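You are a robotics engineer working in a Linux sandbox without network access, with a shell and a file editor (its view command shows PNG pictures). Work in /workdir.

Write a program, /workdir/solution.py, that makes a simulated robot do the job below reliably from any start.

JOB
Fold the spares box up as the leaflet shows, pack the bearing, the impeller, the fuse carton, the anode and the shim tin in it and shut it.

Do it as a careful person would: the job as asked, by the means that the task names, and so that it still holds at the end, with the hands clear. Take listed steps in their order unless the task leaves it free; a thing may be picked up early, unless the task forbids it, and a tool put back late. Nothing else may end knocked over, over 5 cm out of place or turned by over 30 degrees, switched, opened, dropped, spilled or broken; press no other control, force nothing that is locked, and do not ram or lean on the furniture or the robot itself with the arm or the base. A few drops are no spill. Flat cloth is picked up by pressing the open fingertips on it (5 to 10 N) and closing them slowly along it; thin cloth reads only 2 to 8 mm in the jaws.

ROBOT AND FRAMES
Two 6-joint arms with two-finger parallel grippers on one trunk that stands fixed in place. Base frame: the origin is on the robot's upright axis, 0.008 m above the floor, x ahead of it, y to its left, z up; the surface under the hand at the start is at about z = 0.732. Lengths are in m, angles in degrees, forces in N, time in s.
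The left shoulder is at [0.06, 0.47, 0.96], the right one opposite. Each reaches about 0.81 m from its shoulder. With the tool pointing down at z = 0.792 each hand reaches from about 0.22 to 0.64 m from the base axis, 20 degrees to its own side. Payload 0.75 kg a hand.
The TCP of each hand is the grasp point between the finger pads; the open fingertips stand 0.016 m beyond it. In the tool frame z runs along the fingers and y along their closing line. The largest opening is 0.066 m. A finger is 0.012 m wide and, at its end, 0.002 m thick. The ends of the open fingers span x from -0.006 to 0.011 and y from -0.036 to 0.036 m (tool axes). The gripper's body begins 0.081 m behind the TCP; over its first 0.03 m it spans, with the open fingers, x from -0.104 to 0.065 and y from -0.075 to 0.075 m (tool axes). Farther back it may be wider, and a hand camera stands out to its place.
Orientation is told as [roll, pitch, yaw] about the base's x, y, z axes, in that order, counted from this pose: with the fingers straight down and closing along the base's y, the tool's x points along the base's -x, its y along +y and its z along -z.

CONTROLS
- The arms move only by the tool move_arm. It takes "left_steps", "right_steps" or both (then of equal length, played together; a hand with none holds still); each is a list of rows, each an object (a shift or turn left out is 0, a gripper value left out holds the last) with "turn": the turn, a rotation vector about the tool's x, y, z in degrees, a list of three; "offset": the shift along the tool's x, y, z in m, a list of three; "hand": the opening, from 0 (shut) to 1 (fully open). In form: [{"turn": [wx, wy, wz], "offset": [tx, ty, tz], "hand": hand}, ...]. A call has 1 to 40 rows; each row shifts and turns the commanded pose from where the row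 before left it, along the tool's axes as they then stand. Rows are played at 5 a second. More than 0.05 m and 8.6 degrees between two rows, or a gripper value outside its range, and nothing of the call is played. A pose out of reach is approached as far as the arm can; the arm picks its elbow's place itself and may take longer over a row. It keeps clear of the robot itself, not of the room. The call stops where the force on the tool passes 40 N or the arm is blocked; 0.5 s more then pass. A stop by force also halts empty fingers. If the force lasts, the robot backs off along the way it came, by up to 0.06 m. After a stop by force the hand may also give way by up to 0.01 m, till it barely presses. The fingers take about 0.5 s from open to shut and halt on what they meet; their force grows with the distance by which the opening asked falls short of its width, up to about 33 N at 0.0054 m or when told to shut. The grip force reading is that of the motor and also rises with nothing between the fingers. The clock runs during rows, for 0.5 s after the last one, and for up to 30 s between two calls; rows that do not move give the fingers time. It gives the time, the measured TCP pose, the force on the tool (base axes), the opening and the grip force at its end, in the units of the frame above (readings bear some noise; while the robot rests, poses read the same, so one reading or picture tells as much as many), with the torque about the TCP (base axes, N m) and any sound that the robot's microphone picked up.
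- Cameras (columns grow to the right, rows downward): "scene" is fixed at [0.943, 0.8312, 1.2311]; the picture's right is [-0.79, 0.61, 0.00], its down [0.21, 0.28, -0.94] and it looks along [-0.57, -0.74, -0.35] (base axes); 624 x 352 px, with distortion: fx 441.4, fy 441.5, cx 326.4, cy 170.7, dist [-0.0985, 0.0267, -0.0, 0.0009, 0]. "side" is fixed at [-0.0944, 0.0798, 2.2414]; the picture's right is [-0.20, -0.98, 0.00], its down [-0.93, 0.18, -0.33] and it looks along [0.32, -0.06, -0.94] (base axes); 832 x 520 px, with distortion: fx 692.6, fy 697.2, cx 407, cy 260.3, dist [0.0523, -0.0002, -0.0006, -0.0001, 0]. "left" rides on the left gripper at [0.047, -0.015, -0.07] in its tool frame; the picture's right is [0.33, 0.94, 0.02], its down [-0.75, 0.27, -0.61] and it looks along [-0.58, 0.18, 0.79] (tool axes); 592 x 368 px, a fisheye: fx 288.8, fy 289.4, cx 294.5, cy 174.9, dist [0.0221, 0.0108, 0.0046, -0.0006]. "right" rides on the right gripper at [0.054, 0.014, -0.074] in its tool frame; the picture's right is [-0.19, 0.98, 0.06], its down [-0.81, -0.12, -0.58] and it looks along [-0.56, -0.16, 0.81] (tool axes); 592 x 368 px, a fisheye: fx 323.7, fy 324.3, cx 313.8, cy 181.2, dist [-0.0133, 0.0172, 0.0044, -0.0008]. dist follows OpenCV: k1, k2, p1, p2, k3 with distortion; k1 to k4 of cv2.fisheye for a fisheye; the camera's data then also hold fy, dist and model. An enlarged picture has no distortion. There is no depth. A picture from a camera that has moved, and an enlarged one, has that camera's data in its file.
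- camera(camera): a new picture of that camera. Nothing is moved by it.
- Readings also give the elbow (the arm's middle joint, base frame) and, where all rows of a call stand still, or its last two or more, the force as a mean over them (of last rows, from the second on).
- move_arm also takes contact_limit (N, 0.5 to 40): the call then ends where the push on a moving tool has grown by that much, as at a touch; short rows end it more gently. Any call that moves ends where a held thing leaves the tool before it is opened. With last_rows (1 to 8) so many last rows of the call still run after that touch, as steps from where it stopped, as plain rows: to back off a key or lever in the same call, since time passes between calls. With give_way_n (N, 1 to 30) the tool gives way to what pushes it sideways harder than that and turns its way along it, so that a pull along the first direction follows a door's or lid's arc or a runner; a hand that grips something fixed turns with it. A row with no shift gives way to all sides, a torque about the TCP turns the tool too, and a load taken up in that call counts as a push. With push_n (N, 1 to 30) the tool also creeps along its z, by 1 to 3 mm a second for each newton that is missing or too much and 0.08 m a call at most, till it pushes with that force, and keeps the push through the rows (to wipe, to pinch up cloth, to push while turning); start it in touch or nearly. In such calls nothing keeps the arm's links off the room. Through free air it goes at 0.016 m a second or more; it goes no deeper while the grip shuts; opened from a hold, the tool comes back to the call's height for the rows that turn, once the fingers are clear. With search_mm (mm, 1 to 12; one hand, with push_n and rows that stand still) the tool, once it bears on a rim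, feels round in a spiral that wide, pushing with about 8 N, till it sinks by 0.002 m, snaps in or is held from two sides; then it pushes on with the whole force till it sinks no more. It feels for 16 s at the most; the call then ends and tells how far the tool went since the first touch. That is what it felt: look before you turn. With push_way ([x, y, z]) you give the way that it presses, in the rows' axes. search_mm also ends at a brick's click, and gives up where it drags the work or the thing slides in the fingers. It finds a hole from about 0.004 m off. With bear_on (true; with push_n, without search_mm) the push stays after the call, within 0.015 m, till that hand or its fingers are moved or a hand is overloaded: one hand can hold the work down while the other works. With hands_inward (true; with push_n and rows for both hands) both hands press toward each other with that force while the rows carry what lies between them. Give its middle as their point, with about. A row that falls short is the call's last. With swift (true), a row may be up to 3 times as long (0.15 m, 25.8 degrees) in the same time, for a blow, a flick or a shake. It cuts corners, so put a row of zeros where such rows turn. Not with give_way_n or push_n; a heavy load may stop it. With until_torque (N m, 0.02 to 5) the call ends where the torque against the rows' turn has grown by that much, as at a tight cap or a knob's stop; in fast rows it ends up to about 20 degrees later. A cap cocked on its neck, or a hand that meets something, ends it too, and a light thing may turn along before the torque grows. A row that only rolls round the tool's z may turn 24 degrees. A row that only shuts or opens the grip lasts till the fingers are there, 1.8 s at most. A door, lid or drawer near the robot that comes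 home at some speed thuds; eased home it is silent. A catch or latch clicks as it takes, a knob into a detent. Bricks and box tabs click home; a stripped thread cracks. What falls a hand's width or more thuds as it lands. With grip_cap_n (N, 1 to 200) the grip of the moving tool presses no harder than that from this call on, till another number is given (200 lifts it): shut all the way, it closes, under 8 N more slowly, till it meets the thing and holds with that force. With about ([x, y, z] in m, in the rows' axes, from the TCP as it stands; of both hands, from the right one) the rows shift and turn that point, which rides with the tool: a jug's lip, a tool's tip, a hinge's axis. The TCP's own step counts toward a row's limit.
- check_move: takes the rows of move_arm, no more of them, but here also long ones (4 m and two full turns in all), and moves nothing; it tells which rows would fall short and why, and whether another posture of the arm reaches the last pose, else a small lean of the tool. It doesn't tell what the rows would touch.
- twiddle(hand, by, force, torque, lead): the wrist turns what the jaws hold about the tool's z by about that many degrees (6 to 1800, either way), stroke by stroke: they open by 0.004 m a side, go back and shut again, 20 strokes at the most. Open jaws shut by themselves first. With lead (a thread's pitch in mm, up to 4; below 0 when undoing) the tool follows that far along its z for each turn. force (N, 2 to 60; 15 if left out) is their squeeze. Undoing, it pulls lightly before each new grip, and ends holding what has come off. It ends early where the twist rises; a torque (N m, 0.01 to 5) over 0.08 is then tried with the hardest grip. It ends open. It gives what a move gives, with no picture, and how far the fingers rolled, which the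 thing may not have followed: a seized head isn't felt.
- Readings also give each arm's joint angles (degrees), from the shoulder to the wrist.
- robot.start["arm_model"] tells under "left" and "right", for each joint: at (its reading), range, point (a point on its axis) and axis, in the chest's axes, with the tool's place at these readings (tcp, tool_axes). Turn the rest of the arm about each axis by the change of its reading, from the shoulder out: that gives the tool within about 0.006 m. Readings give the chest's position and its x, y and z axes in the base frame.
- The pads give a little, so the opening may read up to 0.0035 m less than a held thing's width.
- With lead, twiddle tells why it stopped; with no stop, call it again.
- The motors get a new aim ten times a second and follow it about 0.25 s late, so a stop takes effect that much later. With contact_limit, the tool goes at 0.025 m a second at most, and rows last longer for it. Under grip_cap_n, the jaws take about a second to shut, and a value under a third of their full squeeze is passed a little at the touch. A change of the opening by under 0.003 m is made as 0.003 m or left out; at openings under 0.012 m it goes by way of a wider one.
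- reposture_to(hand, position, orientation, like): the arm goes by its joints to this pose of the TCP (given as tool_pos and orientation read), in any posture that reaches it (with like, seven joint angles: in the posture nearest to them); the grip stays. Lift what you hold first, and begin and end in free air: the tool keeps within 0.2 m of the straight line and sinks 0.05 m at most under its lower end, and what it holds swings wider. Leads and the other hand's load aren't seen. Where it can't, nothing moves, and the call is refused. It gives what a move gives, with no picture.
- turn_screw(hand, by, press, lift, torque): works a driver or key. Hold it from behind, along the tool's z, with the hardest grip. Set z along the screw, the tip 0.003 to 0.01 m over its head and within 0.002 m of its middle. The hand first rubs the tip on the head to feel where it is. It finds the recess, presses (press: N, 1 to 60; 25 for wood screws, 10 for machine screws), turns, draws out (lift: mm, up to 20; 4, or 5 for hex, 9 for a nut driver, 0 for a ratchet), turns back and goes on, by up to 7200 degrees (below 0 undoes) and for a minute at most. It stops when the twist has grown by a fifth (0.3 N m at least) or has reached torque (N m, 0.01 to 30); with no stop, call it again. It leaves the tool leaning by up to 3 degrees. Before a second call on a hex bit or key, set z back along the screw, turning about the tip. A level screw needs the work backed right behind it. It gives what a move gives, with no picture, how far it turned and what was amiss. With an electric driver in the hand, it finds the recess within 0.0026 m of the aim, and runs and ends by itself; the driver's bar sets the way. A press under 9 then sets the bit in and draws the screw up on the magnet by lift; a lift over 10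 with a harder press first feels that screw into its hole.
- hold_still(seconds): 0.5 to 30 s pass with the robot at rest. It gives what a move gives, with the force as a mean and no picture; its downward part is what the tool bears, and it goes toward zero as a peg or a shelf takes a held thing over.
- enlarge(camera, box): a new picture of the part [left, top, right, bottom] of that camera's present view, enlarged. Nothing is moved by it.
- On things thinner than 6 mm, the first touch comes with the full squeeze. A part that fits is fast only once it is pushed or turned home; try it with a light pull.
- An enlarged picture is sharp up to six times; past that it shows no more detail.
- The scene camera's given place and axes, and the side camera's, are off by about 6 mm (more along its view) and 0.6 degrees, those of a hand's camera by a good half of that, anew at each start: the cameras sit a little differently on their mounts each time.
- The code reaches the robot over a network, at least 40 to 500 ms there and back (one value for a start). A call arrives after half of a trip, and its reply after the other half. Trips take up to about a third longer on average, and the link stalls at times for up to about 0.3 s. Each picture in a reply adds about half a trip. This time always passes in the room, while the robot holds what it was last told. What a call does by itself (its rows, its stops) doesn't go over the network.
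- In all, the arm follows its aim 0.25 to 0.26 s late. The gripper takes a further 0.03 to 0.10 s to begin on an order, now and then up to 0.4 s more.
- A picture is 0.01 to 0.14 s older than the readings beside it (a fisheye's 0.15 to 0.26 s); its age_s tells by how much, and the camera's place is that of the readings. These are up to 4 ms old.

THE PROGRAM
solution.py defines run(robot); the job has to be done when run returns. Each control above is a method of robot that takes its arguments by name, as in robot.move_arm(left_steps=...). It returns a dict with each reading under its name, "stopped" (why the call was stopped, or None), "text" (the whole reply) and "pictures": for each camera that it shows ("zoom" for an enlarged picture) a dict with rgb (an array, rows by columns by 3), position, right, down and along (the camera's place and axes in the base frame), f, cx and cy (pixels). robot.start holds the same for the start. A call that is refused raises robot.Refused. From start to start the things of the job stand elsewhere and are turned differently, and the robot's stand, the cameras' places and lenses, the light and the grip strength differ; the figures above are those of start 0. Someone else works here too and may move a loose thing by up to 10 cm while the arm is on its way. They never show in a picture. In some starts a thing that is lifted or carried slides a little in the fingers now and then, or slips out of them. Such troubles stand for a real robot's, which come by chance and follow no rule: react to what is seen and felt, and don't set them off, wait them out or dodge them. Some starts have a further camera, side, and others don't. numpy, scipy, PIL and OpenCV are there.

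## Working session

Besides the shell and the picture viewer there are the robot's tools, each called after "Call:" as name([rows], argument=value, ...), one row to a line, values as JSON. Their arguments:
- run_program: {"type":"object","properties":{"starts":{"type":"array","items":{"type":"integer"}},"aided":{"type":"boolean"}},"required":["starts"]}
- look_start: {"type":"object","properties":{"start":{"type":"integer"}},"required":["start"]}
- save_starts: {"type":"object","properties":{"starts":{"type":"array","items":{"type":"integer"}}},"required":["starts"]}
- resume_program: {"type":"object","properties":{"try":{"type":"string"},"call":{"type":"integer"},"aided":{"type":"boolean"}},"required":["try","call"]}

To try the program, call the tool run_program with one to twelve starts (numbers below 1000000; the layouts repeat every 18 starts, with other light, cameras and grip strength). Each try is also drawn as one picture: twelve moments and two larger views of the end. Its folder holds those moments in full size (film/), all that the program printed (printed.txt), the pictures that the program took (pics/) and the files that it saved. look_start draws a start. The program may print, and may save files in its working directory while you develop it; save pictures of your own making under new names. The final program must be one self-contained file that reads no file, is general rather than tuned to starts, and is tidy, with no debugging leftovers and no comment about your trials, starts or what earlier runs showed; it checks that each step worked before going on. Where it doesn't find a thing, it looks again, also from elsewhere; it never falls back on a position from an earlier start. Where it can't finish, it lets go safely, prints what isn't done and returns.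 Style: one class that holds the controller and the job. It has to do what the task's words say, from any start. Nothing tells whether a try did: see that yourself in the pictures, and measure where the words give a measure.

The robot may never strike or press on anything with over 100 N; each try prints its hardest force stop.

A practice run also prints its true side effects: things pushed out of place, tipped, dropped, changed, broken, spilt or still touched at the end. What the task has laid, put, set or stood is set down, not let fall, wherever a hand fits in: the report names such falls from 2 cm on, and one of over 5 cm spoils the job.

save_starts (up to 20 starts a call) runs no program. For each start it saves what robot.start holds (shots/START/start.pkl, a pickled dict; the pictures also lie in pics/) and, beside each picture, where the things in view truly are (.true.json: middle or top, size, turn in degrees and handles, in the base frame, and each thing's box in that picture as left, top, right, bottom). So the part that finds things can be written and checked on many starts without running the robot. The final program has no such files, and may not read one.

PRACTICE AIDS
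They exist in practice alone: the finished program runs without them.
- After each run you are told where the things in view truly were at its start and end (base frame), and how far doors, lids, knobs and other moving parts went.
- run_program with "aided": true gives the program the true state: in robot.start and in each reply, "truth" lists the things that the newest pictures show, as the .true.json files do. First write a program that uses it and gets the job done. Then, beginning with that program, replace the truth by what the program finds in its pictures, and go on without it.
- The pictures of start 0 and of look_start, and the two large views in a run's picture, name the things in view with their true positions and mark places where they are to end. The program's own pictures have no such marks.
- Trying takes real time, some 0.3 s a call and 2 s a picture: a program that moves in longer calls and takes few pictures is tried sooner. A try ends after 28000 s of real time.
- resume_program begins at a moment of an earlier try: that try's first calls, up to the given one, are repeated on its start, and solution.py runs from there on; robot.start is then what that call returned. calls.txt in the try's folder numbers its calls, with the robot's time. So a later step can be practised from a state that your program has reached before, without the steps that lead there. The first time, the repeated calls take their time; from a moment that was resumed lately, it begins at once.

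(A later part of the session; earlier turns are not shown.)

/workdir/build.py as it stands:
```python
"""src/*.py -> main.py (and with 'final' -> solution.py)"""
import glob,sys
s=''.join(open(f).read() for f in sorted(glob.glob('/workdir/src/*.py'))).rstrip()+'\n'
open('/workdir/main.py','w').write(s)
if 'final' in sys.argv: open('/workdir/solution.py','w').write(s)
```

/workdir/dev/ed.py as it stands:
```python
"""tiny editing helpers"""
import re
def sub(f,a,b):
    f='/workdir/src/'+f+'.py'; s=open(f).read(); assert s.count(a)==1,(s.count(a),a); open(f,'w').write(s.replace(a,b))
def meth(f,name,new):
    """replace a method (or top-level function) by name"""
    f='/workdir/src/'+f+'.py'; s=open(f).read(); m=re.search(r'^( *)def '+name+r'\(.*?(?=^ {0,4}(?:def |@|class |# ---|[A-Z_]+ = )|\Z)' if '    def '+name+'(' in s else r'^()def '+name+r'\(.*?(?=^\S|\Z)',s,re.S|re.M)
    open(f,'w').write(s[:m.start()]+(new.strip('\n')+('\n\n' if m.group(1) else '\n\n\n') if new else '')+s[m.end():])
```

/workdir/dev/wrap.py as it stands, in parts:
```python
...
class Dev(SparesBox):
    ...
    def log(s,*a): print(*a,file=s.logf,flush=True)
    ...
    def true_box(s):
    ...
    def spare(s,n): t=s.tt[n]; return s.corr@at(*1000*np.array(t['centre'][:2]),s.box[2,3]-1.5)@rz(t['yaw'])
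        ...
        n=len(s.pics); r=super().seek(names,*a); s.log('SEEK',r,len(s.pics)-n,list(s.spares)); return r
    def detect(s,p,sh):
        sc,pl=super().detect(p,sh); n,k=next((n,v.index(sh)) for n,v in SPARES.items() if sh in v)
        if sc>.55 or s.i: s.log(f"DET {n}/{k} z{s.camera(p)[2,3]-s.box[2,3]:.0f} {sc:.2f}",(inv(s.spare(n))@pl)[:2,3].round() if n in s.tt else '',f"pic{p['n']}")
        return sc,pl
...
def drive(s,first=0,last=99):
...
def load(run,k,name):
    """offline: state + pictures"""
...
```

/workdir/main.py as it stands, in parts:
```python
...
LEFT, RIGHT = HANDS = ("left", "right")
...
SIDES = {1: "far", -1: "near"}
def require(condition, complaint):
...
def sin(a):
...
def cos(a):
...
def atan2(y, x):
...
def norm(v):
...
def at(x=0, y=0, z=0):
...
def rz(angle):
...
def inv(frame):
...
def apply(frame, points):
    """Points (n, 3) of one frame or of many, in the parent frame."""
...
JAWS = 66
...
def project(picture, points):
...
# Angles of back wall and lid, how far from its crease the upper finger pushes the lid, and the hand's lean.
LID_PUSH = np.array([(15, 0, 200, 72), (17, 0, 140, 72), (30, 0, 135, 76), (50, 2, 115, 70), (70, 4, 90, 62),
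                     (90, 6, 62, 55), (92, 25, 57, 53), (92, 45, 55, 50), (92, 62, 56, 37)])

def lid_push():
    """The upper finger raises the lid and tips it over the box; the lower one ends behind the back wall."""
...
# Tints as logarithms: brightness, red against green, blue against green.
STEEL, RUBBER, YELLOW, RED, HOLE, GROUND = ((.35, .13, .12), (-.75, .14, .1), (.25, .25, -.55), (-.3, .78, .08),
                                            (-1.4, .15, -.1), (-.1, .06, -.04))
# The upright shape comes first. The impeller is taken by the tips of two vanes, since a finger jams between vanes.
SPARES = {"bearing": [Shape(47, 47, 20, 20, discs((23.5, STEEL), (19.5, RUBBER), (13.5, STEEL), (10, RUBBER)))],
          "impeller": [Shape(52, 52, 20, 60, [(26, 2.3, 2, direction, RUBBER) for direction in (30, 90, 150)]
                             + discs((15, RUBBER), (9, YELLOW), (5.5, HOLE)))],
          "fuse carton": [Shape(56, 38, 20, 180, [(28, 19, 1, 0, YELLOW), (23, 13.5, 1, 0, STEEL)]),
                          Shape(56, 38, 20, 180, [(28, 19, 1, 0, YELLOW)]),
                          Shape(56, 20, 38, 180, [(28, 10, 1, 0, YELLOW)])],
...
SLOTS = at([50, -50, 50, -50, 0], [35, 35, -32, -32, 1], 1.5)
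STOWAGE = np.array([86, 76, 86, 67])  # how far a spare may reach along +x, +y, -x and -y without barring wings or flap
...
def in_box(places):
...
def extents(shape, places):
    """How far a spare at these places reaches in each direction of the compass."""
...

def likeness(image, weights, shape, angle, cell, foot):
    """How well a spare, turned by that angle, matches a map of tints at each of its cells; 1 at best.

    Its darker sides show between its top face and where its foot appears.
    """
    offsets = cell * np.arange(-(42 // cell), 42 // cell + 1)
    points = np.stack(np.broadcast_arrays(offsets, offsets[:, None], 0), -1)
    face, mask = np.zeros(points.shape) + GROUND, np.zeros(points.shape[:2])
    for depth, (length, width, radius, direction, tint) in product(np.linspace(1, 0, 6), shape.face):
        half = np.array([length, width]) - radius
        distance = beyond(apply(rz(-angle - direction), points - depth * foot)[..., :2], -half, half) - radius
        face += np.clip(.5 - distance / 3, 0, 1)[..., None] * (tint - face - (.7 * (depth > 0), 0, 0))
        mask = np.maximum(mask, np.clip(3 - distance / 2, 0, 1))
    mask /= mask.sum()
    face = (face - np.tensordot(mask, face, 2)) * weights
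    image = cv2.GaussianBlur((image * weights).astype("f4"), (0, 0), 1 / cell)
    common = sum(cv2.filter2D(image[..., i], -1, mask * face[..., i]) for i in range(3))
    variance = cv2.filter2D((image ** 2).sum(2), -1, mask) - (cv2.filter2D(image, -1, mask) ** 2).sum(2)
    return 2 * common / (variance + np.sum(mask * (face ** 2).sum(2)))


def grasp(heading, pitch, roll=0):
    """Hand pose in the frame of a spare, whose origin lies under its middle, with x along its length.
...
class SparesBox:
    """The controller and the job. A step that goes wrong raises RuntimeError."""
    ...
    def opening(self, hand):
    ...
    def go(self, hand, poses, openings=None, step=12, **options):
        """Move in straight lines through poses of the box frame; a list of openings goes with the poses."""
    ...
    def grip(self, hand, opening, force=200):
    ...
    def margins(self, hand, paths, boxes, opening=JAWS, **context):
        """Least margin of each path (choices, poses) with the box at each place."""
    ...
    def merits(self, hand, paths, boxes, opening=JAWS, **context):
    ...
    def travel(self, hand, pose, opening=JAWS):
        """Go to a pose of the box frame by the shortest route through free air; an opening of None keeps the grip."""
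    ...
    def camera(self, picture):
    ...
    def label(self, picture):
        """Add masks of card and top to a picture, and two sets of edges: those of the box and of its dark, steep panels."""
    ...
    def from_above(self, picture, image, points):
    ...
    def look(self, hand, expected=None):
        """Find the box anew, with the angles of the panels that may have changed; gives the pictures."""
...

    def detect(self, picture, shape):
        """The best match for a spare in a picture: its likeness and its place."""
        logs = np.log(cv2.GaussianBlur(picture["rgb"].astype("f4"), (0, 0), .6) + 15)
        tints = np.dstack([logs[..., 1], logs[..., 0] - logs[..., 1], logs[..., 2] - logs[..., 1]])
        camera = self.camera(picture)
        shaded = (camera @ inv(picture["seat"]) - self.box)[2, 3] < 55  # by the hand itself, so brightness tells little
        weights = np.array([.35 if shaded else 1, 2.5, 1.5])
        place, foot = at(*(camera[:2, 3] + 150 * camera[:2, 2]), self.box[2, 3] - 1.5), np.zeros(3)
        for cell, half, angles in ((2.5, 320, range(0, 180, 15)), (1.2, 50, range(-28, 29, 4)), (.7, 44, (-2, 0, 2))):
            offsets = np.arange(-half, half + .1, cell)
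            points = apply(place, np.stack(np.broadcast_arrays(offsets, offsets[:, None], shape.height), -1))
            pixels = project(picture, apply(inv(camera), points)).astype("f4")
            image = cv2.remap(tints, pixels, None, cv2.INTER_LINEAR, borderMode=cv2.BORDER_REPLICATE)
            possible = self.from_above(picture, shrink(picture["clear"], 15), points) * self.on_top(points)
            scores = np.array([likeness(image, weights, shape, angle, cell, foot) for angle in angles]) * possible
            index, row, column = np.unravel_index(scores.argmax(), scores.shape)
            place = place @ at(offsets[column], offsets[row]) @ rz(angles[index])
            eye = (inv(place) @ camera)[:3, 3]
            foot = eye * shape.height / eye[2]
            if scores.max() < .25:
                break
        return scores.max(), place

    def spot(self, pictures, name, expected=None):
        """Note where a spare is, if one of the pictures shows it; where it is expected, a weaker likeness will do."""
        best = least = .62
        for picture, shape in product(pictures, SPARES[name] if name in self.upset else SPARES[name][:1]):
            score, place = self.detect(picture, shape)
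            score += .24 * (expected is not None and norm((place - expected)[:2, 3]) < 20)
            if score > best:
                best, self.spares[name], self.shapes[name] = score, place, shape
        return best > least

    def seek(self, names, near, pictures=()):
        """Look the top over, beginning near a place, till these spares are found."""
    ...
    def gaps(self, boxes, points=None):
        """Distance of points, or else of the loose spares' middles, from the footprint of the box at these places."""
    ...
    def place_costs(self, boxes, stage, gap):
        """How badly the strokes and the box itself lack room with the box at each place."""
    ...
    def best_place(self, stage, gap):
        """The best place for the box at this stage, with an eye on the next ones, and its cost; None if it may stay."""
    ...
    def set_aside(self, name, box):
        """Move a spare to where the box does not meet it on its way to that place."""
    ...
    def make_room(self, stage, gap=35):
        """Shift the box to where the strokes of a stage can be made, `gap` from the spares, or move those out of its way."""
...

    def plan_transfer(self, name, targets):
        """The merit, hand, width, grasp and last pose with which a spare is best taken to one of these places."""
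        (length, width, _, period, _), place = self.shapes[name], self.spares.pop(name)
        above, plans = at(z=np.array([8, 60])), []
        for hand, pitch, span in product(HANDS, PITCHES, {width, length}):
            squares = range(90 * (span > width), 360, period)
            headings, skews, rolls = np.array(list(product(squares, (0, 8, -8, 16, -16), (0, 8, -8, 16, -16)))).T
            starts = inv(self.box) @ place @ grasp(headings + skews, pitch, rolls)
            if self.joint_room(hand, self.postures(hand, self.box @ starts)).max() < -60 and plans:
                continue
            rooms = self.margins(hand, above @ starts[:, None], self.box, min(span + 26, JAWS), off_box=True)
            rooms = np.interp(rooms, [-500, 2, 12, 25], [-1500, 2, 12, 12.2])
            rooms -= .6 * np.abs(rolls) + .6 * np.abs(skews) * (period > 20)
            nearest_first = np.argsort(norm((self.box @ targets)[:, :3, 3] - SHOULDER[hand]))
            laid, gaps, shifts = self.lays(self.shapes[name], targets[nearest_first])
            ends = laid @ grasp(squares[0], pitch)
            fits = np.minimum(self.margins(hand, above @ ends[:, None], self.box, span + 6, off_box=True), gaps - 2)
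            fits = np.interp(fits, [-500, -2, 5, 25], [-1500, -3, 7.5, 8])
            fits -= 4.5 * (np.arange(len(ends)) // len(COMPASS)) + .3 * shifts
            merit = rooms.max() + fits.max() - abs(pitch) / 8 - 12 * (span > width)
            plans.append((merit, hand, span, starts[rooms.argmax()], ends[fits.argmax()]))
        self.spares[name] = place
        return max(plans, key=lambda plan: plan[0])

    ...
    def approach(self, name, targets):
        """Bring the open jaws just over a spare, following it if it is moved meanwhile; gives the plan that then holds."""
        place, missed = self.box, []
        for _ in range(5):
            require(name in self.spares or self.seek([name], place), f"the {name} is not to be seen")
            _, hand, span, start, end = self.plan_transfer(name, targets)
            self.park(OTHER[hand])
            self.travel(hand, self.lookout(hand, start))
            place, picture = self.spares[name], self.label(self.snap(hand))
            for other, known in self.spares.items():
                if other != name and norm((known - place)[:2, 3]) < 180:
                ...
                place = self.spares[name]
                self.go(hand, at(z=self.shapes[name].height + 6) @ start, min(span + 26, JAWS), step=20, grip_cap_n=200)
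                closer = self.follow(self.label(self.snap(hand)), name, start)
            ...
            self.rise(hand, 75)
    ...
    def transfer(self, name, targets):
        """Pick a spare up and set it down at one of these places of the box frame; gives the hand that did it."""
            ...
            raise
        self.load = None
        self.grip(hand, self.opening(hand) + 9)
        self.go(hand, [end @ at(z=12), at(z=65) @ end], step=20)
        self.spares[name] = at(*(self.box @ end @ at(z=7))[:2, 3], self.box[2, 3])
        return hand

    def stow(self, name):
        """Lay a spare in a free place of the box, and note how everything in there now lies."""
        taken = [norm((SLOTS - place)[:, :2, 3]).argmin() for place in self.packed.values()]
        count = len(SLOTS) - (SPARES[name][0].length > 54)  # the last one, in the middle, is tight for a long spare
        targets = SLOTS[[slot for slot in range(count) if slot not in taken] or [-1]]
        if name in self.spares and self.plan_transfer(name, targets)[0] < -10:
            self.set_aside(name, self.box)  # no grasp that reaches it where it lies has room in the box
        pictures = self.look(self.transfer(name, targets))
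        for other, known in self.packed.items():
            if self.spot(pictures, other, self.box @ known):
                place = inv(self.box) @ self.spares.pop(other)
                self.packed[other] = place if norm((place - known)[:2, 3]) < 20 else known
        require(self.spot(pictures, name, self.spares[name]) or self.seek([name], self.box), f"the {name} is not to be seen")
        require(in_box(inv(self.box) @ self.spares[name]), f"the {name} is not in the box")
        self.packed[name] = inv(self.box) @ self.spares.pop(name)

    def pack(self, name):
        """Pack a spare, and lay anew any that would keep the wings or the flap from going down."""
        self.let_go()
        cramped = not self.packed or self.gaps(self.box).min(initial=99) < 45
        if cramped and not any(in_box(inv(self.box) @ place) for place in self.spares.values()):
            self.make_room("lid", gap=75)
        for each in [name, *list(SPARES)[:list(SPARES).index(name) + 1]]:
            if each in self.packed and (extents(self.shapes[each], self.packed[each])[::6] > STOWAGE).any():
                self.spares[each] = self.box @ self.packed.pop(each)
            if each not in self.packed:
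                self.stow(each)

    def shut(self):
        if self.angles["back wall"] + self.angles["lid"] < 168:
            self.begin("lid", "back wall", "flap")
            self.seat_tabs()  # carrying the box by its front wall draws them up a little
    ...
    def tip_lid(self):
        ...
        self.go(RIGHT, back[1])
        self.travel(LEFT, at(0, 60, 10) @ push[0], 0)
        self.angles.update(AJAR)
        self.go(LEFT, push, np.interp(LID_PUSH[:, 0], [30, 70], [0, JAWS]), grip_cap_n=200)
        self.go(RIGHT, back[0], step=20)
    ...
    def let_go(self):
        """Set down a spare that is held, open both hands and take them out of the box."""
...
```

```bash
cd /workdir && cat > dev/inbox.py <<'E'
import sys,glob; sys.path.insert(0,'/workdir/dev')
from wrap import *
import main
from multiprocessing import Pool
def one(k):
    s=load(93,k,'s17' if k!=53 else 's16'); out=[]; tint=[]
    P=[p for p in s.pics if p['n']<=s.n and 'bearing' in p['tt'] and p['n']>400]
    if k==53: P=[p for p in P if p['n']<580 or p['n']>812]
    for p in P:
        s.tt=p['tt']; s.box=p['box']; lab=None
        for n in SPARES:
            if n not in s.tt: continue
            t=s.spare(n)
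            if not in_box(inv(s.box)@t): continue
            lab=lab or s.label(dict(p))
            ring=apply(t,[(25*cos(a),25*sin(a),22) for a in range(0,360,45)])
            z=s.camera(p)[2,3]-s.box[2,3]
            if s.from_above(lab,lab['clear'],ring[None]).min()<.5 or norm((s.camera(p)-t)[:2,3])>max(.6*z,110): continue
            if z>200 and p['n']%3: continue
            sc,pl=SparesBox.detect(s,lab,SPARES[n][0]); out.append((n,z,sc,norm((pl-t)[:2,3]),k,p['n']))
    return out
if __name__=='__main__':
    R=sum(Pool(2).map(one,[301,36,53,126,37]),[])
    for n in SPARES:
        for lo,hi in((0,150),(150,210),(210,999)):
            r=[x for x in R if x[0]==n and lo<x[1]<=hi]; good=[x[2] for x in r if x[3]<12]
            print(n,lo,len(r),'ok',len(good),np.round(np.percentile(good,[0,25,50]),2).tolist() if good else '', 'wrong',[(round(float(x[2]),2),x[4],x[5]) for x in r if x[3]>=12][:5])
E
time python3 dev/inbox.py; sed -n 26,49p src/c_see.py
```

```text
bearing 0 0 ok 0  wrong []
bearing 150 0 ok 0  wrong []
bearing 210 20 ok 20 [0.47, 0.56, 0.61] wrong []
impeller 0 1 ok 1 [0.6, 0.6, 0.6] wrong []
impeller 150 0 ok 0  wrong []
impeller 210 16 ok 16 [0.7, 0.73, 0.76] wrong []
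fuse carton 0 3 ok 3 [0.59, 0.62, 0.65] wrong []
fuse carton 150 1 ok 1 [0.67, 0.67, 0.67] wrong []
fuse carton 210 10 ok 10 [0.69, 0.75, 0.77] wrong []
anode 0 3 ok 3 [0.22, 0.23, 0.24] wrong []
anode 150 3 ok 3 [0.48, 0.51, 0.54] wrong []
anode 210 11 ok 11 [0.57, 0.57, 0.58] wrong []
shim tin 0 0 ok 0  wrong []
shim tin 150 0 ok 0  wrong []
shim tin 210 3 ok 3 [0.42, 0.53, 0.63] wrong []

    @staticmethod
    def tints(picture):
        """Smoothed picture, its redness (against green) and its warmth (red against blue)."""
        smooth = cv2.GaussianBlur(picture["rgb"].astype("f4"), (0, 0), .8) + 4
        return smooth, np.log(smooth[..., 0] / smooth[..., 1]), np.log(smooth[..., 0] / smooth[..., 2])

    def learn_colours(self, pictures):
        """How the top and the card look to a camera: the least and the most red of the tints that fill the work area."""
        samples = []
        for picture in pictures:
            smooth, redness, warmth = self.tints(picture)
            rows, columns = np.nonzero(~self.fingers(picture) & (smooth.max(2) > 50))
            x, y, _ = on_plane(self.camera(picture), rays(picture, np.c_[columns, rows]), self.box[2, 3]).T
            inside = (x > 230) & (x < 500) & (np.abs(y - self.box[1, 3]) < 400)
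            samples.append(np.dstack([redness, warmth])[rows, columns][inside])
        red, warm = np.vstack(samples).T
        require(len(red) > 1000, "the top is not to be seen")
        top, card = np.percentile(red, [5, 95])
        for _ in range(5):
            share = (red - top) / (card - top)
            top, card = np.median(red[share < .2]), np.median(red[share > .8])
        self.colours[pictures[0]["hand"]] = top, card, np.median(warm[share > .8])

real	0m29.244s
user	0m52.660s
sys	0m0.649s
```

```bash
cd /workdir && cat > /tmp/t.py <<'E'
import sys,glob; sys.path.insert(0,'/workdir/dev')
from wrap import *
np.set_printoptions(precision=2)
for k in (301,36,53,126,37):
    s=load(93,k,'s17' if k!=53 else 's16'); D=[]
    for p in [p for p in s.pics if p['n']<=s.n and 'anode' in p['tt'] and p['n']>400]:
        s.tt=p['tt']; s.box=p['box']; t=s.spare('anode')
        if not in_box(inv(s.box)@t) or norm((s.camera(p)-t)[:2,3])>130: continue
        L=np.log(p['rgb'].astype('f4')+15); T=np.dstack([L[...,1],L[...,0]-L[...,1],L[...,2]-L[...,1]])
        f=lambda P:np.median(cv2.remap(T,project(p,apply(inv(s.camera(p))@t,P))[None].astype('f4'),None,1)[0],0)
        d=f([(x,y,3) for x in(-30,-15,0,15,30) for y in(-24,24)])-f([(x,y,22) for x in(-16,-11,11,16) for y in(-6,0,6)])+STEEL
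        D.append(np.r_[s.camera(p)[2,3]-s.box[2,3],d])
    D=np.array(D); print(k,len(D),np.median(D[D[:,0]>150,1:],0),D[D[:,0]<150,1:])
E
python3 /tmp/t.py
```

```text
301 6 [-0.24  0.35 -0.1 ] [[-0.22  0.32 -0.05]]
36 2 [-0.04  0.27 -0.1 ] []
53 21 [-0.03  0.32 -0.21] [[ 0.01  0.31 -0.2 ]
 [-0.01  0.31 -0.19]
 [-0.    0.32 -0.2 ]]
126 8 [-0.06  0.3  -0.22] [[-0.77  0.3  -0.18]
 [ 0.4   0.17 -0.03]]
37 3 [ 0.13  0.3  -0.13] []
```

```bash
cd /workdir && python3 - <<'E'
import sys; sys.path.insert(0,'dev')
from ed import *
sub('a_strokes','''STEEL, RUBBER, YELLOW, RED, HOLE, GROUND = ((.35, .13, .12), (-.75, .14, .1), (.25, .25, -.55), (-.3, .78, .08),
                                            (-1.4, .15, -.1), (-.1, .06, -.04))
''','''STEEL, RUBBER, YELLOW, RED, HOLE = (.35, .13, .12), (-.75, .14, .1), (.25, .25, -.55), (-.3, .78, .08), (-1.4, .15, -.1)
BENCH, CARDBOARD = (-.1, .06, -.04), (-.05, .3, -.14)
''')
sub('a_strokes','def likeness(image, weights, shape, angle, cell, foot):','def likeness(image, weights, shape, ground, angle, cell, foot):')
sub('a_strokes','np.zeros(points.shape) + GROUND','np.zeros(points.shape) + ground')
sub('d_look','def detect(self, picture, shape):','def detect(self, picture, shape, expected):')
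sub('d_look','''            scores = np.array([likeness(image, weights, shape, angle, cell, foot) for angle in angles]) * possible
''','''            ground = CARDBOARD if expected is not None and in_box(inv(self.box) @ expected) else BENCH
            scores = np.array([likeness(image, weights, shape, ground, angle, cell, foot) for angle in angles]) * possible
''')
sub('d_look','            place = place @ at(offsets[column], offsets[row]) @ rz(angles[index])','            expected = place = place @ at(offsets[column], offsets[row]) @ rz(angles[index])')
sub('d_look','self.detect(picture, shape)','self.detect(picture, shape, expected)')
E
sed -i 's/def detect(s,p,sh):/def detect(s,p,sh,e):/; s/super().detect(p,sh)/super().detect(p,sh,e)/' dev/wrap.py
grep -n "GROUND\|BENCH\|CARDBOARD" src/*.py | cut -c1-120; python3 build.py
sed -i 's/SparesBox.detect(s,lab,SPARES\[n\]\[0\])/SparesBox.detect(s,lab,SPARES[n][0],t)/' dev/inbox.py; python3 dev/inbox.py
cat > dev/inbox2.py <<'E'
import sys,glob; sys.path.insert(0,'/workdir/dev')
from wrap import *
from multiprocessing import Pool
def one(k):
    s=load(93,k,'s17' if k!=53 else 's15'); out=[]
    for p in [p for p in s.pics if p['n']<=s.n and 'bearing' in p['tt'] and p['n']>40 and (p['n']>440 and p['n']%2==0 or p['n']%7==0)]:
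        s.tt=p['tt']; s.box=p['box']; lab=s.label(dict(p))
        for n in SPARES:
            if n in s.tt and in_box(inv(s.box)@s.spare(n)): continue
            sc,pl=SparesBox.detect(s,lab,SPARES[n][0],s.box)
            if in_box(inv(s.box)@pl): out.append((n,round(float(sc),2),k,p['n'],[o for o in SPARES if o in s.tt and norm((s.spare(o)-pl)[:2,3])<25]))
    return out
if __name__=='__main__':
    R=sum(Pool(2).map(one,[301,36,53,126,37]),[])
    for n in SPARES: print(n,sorted([x[1:] for x in R if x[0]==n])[::-1][:5])
E
python3 dev/inbox2.py
```

```text
src/a_strokes.py:245:BENCH, CARDBOARD = (-.1, .06, -.04), (-.05, .3, -.14)
src/d_look.py:111:            ground = CARDBOARD if expected is not None and in_box(inv(self.box) @ expected) else BENCH
bearing 0 0 ok 0  wrong []
bearing 150 0 ok 0  wrong []
bearing 210 20 ok 20 [0.64, 0.72, 0.74] wrong []
impeller 0 1 ok 1 [0.67, 0.67, 0.67] wrong []
impeller 150 0 ok 0  wrong []
impeller 210 16 ok 16 [0.72, 0.74, 0.77] wrong []
fuse carton 0 3 ok 3 [0.65, 0.71, 0.76] wrong []
fuse carton 150 1 ok 1 [0.83, 0.83, 0.83] wrong []
fuse carton 210 10 ok 10 [0.76, 0.8, 0.83] wrong []
anode 0 3 ok 3 [0.51, 0.6, 0.69] wrong []
anode 150 3 ok 3 [0.7, 0.74, 0.78] wrong []
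anode 210 11 ok 11 [0.76, 0.76, 0.8] wrong []
shim tin 0 0 ok 0  wrong []
shim tin 150 0 ok 0  wrong []
shim tin 210 3 ok 3 [0.59, 0.67, 0.76] wrong []
bearing [(0.32, 126, 534, []), (0.3, 53, 468, []), (0.3, 36, 406, []), (0.29, 301, 364, []), (0.29, 126, 578, [])]
impeller [(0.29, 301, 364, []), (0.25, 126, 512, []), (0.25, 36, 406, []), (0.24, 301, 378, []), (0.24, 126, 578, [])]
fuse carton [(0.49, 53, 484, []), (0.47, 126, 574, []), (0.43, 37, 406, []), (0.4, 36, 406, []), (0.37, 126, 483, [])]
anode [(0.49, 126, 534, []), (0.48, 36, 406, []), (0.45, 53, 534, ['fuse carton']), (0.45, 53, 484, []), (0.42, 301, 498, ['fuse carton'])]
shim tin [(0.34, 36, 448, []), (0.33, 301, 496, ['bearing']), (0.27, 301, 458, ['bearing']), (0.27, 53, 420, []), (0.26, 53, 516, ['bearing'])]
```

```bash
cd /workdir && python3 - <<'E'
import sys; sys.path.insert(0,'dev')
from ed import *
sub('e_job','''        self.load = None
        self.grip(hand, self.opening(hand) + 9)
        self.go(hand, [end @ at(z=12), at(z=65) @ end], step=20)
        self.spares[name] = at(*(self.box @ end @ at(z=7))[:2, 3], self.box[2, 3])
''','''        self.load, self.spares[name] = None, at(*(self.box @ end @ at(z=7))[:2, 3], self.box[2, 3])
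        self.grip(hand, self.opening(hand) + 9)
        self.go(hand, [end @ at(z=12), at(z=65) @ end], step=20)
''')
sub('e_job','''    def plan_transfer(self, name, targets):''','''    def gape(self, place, span):
        """How wide the jaws open to take a spare; less so in the box, where the walls are near."""
        return min(span + (14 if in_box(inv(self.box) @ place) else 26), JAWS)

    def plan_transfer(self, name, targets):''')
sub('e_job','''            rooms = self.margins(hand, above @ starts[:, None], self.box, min(span + 26, JAWS), off_box=True)
''','''            rooms = self.margins(hand, above @ starts[:, None], self.box, self.gape(place, span), off_box=True)
            tips = [in_box(starts @ at(0, g * (span / 2 + 3))) for g in SIDES]
''')
sub('e_job','''            rooms = np.interp(rooms, [-500, 2, 12, 25], [-1500, 2, 12, 12.2])
''','''            rooms = np.interp(rooms, [-500, 2, 12, 25], [-1500, 2, 12, 12.2]) - 50 * (tips[0] != tips[1])
''')
sub('e_job','@ start, min(span + 26, JAWS), step=20','@ start, self.gape(place, span), step=20')
meth('e_job','stow','''
    def stow(self, name):
        """Lay a spare in a free place of the box; gives the hand that did it."""
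        taken = [norm((SLOTS - place)[:, :2, 3]).argmin() for place in self.packed.values()]
        count = len(SLOTS) - (SPARES[name][0].length > 54)  # the last one, in the middle, is tight for a long spare
        targets = SLOTS[[slot for slot in range(count) if slot not in taken] or [-1]]
        if name in self.spares and self.plan_transfer(name, targets)[0] < -10:
            self.set_aside(name, self.box)  # no grasp that reaches it where it lies has room in the box
        return self.transfer(name, targets)

    def take_stock(self, hand, name):
        """See that a spare is in the box, and note how everything in there now lies."""
        pictures = self.look(hand)
        for other, known in self.packed.items():
            if self.spot(pictures, other, self.box @ known):
                place = inv(self.box) @ self.spares.pop(other)
                self.packed[other] = place if norm((place - known)[:2, 3]) < 20 else known
        require(self.spot(pictures, name, self.spares[name]) or self.seek([name], self.box), f"the {name} is not to be seen")
        require(in_box(inv(self.box) @ self.spares[name]), f"the {name} is not in the box")
        self.packed[name] = inv(self.box) @ self.spares.pop(name)
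''')
meth('e_job','pack','''
    def pack(self, name):
        """Pack a spare, and lay anew any that would keep the wings or the flap from going down."""
        self.let_go()
        for each, place in list(self.spares.items()):
            if in_box(inv(self.box) @ place):  # left there by a move that broke off
                self.take_stock(RIGHT, each)
        if not self.packed or self.gaps(self.box).min(initial=99) < 45:
            self.make_room("lid", gap=75)
        for each in [name, *list(SPARES)[:list(SPARES).index(name) + 1]]:
            if each in self.packed and (extents(self.shapes[each], self.packed[each])[::6] > STOWAGE).any():
                self.spares[each] = self.box @ self.packed.pop(each)
            if each not in self.packed:
                self.take_stock(self.stow(each), each)
''')
E
python3 build.py;  awk '/^865 /,/MARK end/' runs/093_start53/log.txt | grep -v "view/travel\|^DET\|anchor\|park" | cut -c1-150 | head -62
```

```text
865 l let_go/grip [-62 448 278] w66 N0 P16  @17,-2,-3,25
866 r transfer/let_go [ 62 -40  17] w0 N6 P9 bw36 @17,-2,-3,25
867 r let_go/grip [ 59 -38  17] w24 N0 P9  @22,-8,-3,24
868 r let_go/rise [ 59 -41  84] w24 N0 P9  @22,-8,-3,24
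SEEK True 1 ['shim tin']
FAIL 17 stopped in row 15 (right hand): the arm was blocked (hand on something outside); the commanded pose is now the measured one
878 LOOK q0.96 1s [0 0 0] nbe100/87
879 r approach/travel [ 44 -38  84] w66 N0 P-2  @-2,-5,-3,-1
881 r approach/approach [ 38 -21  29] w66 N0 P-2  @-2,-5,-3,-1
883 r stow/transfer [ 42 -21  13] w65 N0 P5  @1,-5,-3,-0
884 r stow/transfer [ 42 -22   3] w65 N0 P4  @7,-7,-3,1
885 r transfer/grip [ 42 -22   1] w42 N12 P3  @10,-6,-3,1
886 r stow/transfer [ 38 -27  33] w42 N13 P-2  @10,-6,-3,1
887 r transfer/travel [ 56 -40  77] w42 N12 P1  @10,-6,-3,1
888 r stow/transfer [ 56 -39   5] w42 N12 P-1  @10,-6,-3,1
889 r transfer/grip [ 56 -39   5] w51 N0 P-1  @10,-6,-3,1
890 r stow/transfer [ 56 -39  71] w51 N0 P1  @10,-6,-3,1
896 LOOK q0.96 1s [1 0 0] nbe100/87
STOWED shim tin b [-28. -15.  75.  62.] true [-48.  33.  95.  14.] | i [-24.  56.  76.  -4.] true [-43.  80.  95. -28.] | f [ 82.  58. -20.   9.] true
MARK s17 896 t=2415 real=2537
897 r take_wall/travel [ -4 -81  72] w30 N0 P-0  @-3,-5,-3,-1
898 r carry/take_wall [ -1 -80  23] w30 N0 P4  @-3,-5,-3,-1
899 r take_wall/grip [ -1 -80  22] w9 N27 P4  @-2,-6,-3,-1
900 r make_room/carry [-11 -80  23] w9 N26 P4  @-6,-7,-3,-5
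901 r carry/grip [ -1 -80  23] w50 N0 P4  @-4,-7,-3,1
902 r carry/rise [  0 -79  76] w50 N0 P1  @-4,-7,-3,1
909 LOOK q0.96 1s [ 0 -1  0] nbe100/87
910 r hold/travel [ -1 -77 124] w66 N0 P2  @-1,-5,-3,-0
911 r seat_tabs/hold [  0 -76  55] w66 N0 P3  @-1,-5,-3,-0
912 r hold/press [ -2 -76  48] w66 N0 P27  @-1,-5,-3,-0
913 r seat_tabs/rise [  0 -76 113] w66 N0 P3  @-0,-5,-3,-0
920 LOOK q0.96 1s [1 0 0] nbe100/87
921 r tip_lid/travel [   1 -135   61] w66 N0 P2  @-2,-5,-3,-0
922 r shut/tip_lid [  0 -87  41] w66 N0 P4  @-2,-5,-3,-0
924 l tip_lid/travel [ 36 347 149] w0 N22 P0  @-2,-5,-3,-0
925 l tip_lid/travel [ 32 380  75] w0 N22 P15  @-2,-5,-3,-0 left hand out of reach, approached as far as the arm can: row 8 (row 8: the arm would meet
FAIL 18 the left hand does not reach
927 l let_go/grip [ 31 380  74] w24 N0 P-5  @-2,-5,-3,-0
928 r let_go/rise [  1 -82  79] w66 N0 P2  @-2,-4,-3,-0
936 LOOK q0.96 1s [ 0 -1  0] bw36/34 l-2/-0 fl49/47 nbe100/87
938 r hold/travel [ -7 -76 120] w66 N0 P3  @-2,-4,-3,-0
939 r hold/travel [ -1 -77 123] w66 N0 P1  @-2,-4,-3,-0
940 r seat_tabs/hold [ -1 -76  53] w66 N0 P1  @-2,-4,-3,-0
941 r hold/press [ -1 -75  49] w65 N0 P27  @-2,-4,-3,-0
942 r seat_tabs/rise [ -1 -76 110] w66 N0 P3  @-2,-5,-3,-0
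948 LOOK q0.96 1s [1 0 0] nbe100/87
950 r tip_lid/travel [   2 -134   63] w66 N0 P0  @-3,-5,-3,-0
951 r shut/tip_lid [  0 -87  42] w66 N0 P3  @-3,-5,-3,-0
952 l tip_lid/travel [ 24 326 122] w0 N21 P2  @-3,-5,-3,-0
953 l tip_lid/travel [ 31 379  74] w0 N21 P16  @-3,-5,-3,-0 left hand out of reach, approached as far as the arm can: row 8 (row 8: the arm would meet
FAIL 18 the left hand does not reach
955 l let_go/grip [ 30 380  73] w24 N0 P-9  @-3,-5,-3,-0
956 r let_go/rise [  1 -82  79] w66 N0 P3  @-2,-4,-3,-0
965 LOOK q0.94 1s [0 0 0] bw36/34 l-3/-0 fl47/47 nbe100/87
967 r hold/travel [ -5 -76 120] w66 N0 P-0  @-2,-5,-3,-0
968 r hold/travel [  0 -76 126] w66 N0 P0  @-2,-5,-3,-0
969 r seat_tabs/hold [  0 -75  54] w66 N0 P0  @-2,-5,-3,-0
970 r hold/press [ -1 -76  48] w65 N0 P26  @-2,-5,-3,-0
971 r hold/press [ -1 -75  48] w65 N0 P28  @-2,-5,-3,-0
972 r seat_tabs/rise [ -2 -76 111] w66 N0 P5  @-1,-5,-3,-0
978 LOOK q0.97 1s [1 0 0] nbe100/87
979 r tip_lid/travel [   1 -136   59] w66 N0 P-3  @-2,-5,-3,-0
```

```bash
cd /workdir && cat > dev/lidm.py <<'E'
import sys,glob; sys.path.insert(0,'/workdir/dev')
from wrap import *
from multiprocessing import Pool
def one(f):
    s=SparesBox.__new__(SparesBox); s.__dict__.update(pickle.load(open(f,'rb'))); s.outcomes=[{}]; s.loose=[]; s.random=np.random.default_rng(0)
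    c0=s.place_costs(s.box,'lid',35); b,c=s.best_place('lid',35); b=s.box if b is None else b
    P=lid_push(); A=at(0,60,10)@P[:,-9:-8]
    return f"{f.split('/')[-2][9:]}:c{c0:.0f}>{c:.0f},a{s.margins(LEFT,A,b,0)[s.merits(LEFT,P,b,30).argmax()]:.0f}"
if __name__=='__main__': print(*Pool(2).map(one,sorted(glob.glob('/workdir/runs/07[26]*/s17.pkl')+glob.glob('/workdir/runs/0[89]*/s17.pkl'))))
E
python3 dev/lidm.py; python3 - <<'E'
import sys; sys.path.insert(0,'dev')
from ed import *
meth('e_job','take_stock','''
    def take_stock(self, hand, name):
        """See that a spare is in the box, and note how everything in there now lies."""
        pictures = self.look(hand)
        require(self.spot(pictures, name, self.spares[name]) or self.seek([name], self.box), f"the {name} is not to be seen")
        for other, place in self.packed.items():
            self.spot(pictures, other, self.box @ place)
        for each, place in list(self.spares.items()):
            self.packed.pop(each, None)
            if in_box(inv(self.box) @ place):
                self.packed[each] = inv(self.box) @ self.spares.pop(each)
        require(name in self.packed, f"the {name} is not in the box")
''')
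sub('e_job','''        for each, place in list(self.spares.items()):
            if in_box(inv(self.box) @ place):  # left there by a move that broke off
''','''        for each in SPARES:
            if each in self.spares and in_box(inv(self.box) @ self.spares[each]):  # left there by a move that broke off
''')
sub('a_strokes','''LID_PUSH = np.array([(15, 0, 200, 72), (17, 0, 140, 72), (30, 0, 135, 76), (50, 2, 115, 70), (70, 4, 90, 62),
                     (90, 6, 62, 55), (92, 25, 57, 53), (92, 45, 55, 50), (92, 62, 56, 37)])''','''LID_PUSH = np.array([(14, 0, 260, 72), (15, 0, 200, 72), (17, 0, 140, 72), (30, 0, 135, 76), (50, 2, 115, 70),
                     (70, 4, 90, 62), (90, 6, 62, 55), (92, 25, 57, 53), (92, 45, 55, 50), (92, 62, 56, 37)])''')
sub('e_job','''        self.travel(LEFT, at(0, 60, 10) @ push[0], 0)''','''        self.travel(LEFT, push[0], 0)''')
sub('e_job','''self.go(LEFT, push, np.interp(LID_PUSH[:, 0],''','''self.go(LEFT, push[1:], np.interp(LID_PUSH[1:, 0],''')
E
python3 build.py; python3 dev/lidm.py; python3 -c "
from main import *
P=lid_push(); print(P[0,0,:3,3],(at(0,60,10)@P[0,1])[:3,3])"
```

```text
36:c0>0,a25 37:c0>0,a25 38:c1>1,a25 41:c27>27,a25 42:c0>0,a25 43:c0>0,a25 44:c0>0,a25 45:c0>0,a25 50:c1>1,a25 51:c0>0,a25 52:c0>0,a25 53:c0>0,a25 100:c4>4,a25 104:c23>23,a25 105:c0>0,a25 111:c0>0,a25 55:c0>0,a25 126:c8>8,a1 144:c0>0,a25 54:c0>0,a14 85:c0>0,a25 100:c0>0,a25 104:c0>0,a25 111:c9>9,a25 139:c0>0,a25 145:c0>0,a25 54:c166>2,a13 57:c5>5,a25 56:c70>70,a-1 126:c154>3,a25 301:c0>0,a25 36:c0>0,a25 37:c264>3,a25 53:c3595>1,a0
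36:c0>0,a25 37:c0>0,a25 38:c1>1,a25 41:c27>27,a25 42:c0>0,a25 43:c0>0,a25 44:c0>0,a25 45:c0>0,a25 50:c1>1,a25 51:c0>0,a25 52:c0>0,a25 53:c0>0,a25 100:c4>4,a25 104:c23>23,a25 105:c0>0,a25 111:c0>0,a25 55:c0>0,a25 126:c112>1,a20 144:c0>0,a25 54:c0>0,a14 85:c0>0,a25 100:c0>0,a25 104:c0>0,a25 111:c9>9,a25 139:c0>0,a25 145:c0>0,a25 54:c367>2,a13 57:c5>5,a25 56:c279>45,a18 126:c460>3,a25 301:c0>0,a25 36:c0>0,a25 37:c264>3,a25 53:c18017>1,a13
[  0.         382.44120425  71.89136294] [  0.         383.18517305  71.59992856]
```

```bash
cd /workdir
cat > solution.py <<'E'
import sys; sys.path.insert(0,'/workdir/dev')
from wrap import *
class Bad(Dev):
    done=()
    def approach(s,name,targets):
        h,span,st,end=super().approach(name,targets)
        if in_box(end) and name not in s.done:
            s.done+=(name,); sh=s.shapes[name]
            laid=end@inv(grasp(90*(span>sh.width),round(-atan2(end[2,0],end[2,2]))))
            if laid[1,3]<-20:
                end=at(0,extents(sh,laid)[18]-(71 if h==LEFT else 76))@end; s.log('MISLAY',name)
        return h,span,st,end
    def take_stock(s,h,name):
        super().take_stock(h,name)
        s.log('STOWED',name,' '.join(f"{n[0]}{extents(s.shapes[n],p)[18]:.0f}/{extents(s.shapes[n],inv(s.corr@s.true_box())@s.spare(n))[18]:.0f}" for n,p in s.packed.items()))
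def run(robot): drive(Bad(robot))
E
```

```text
(no output)
```

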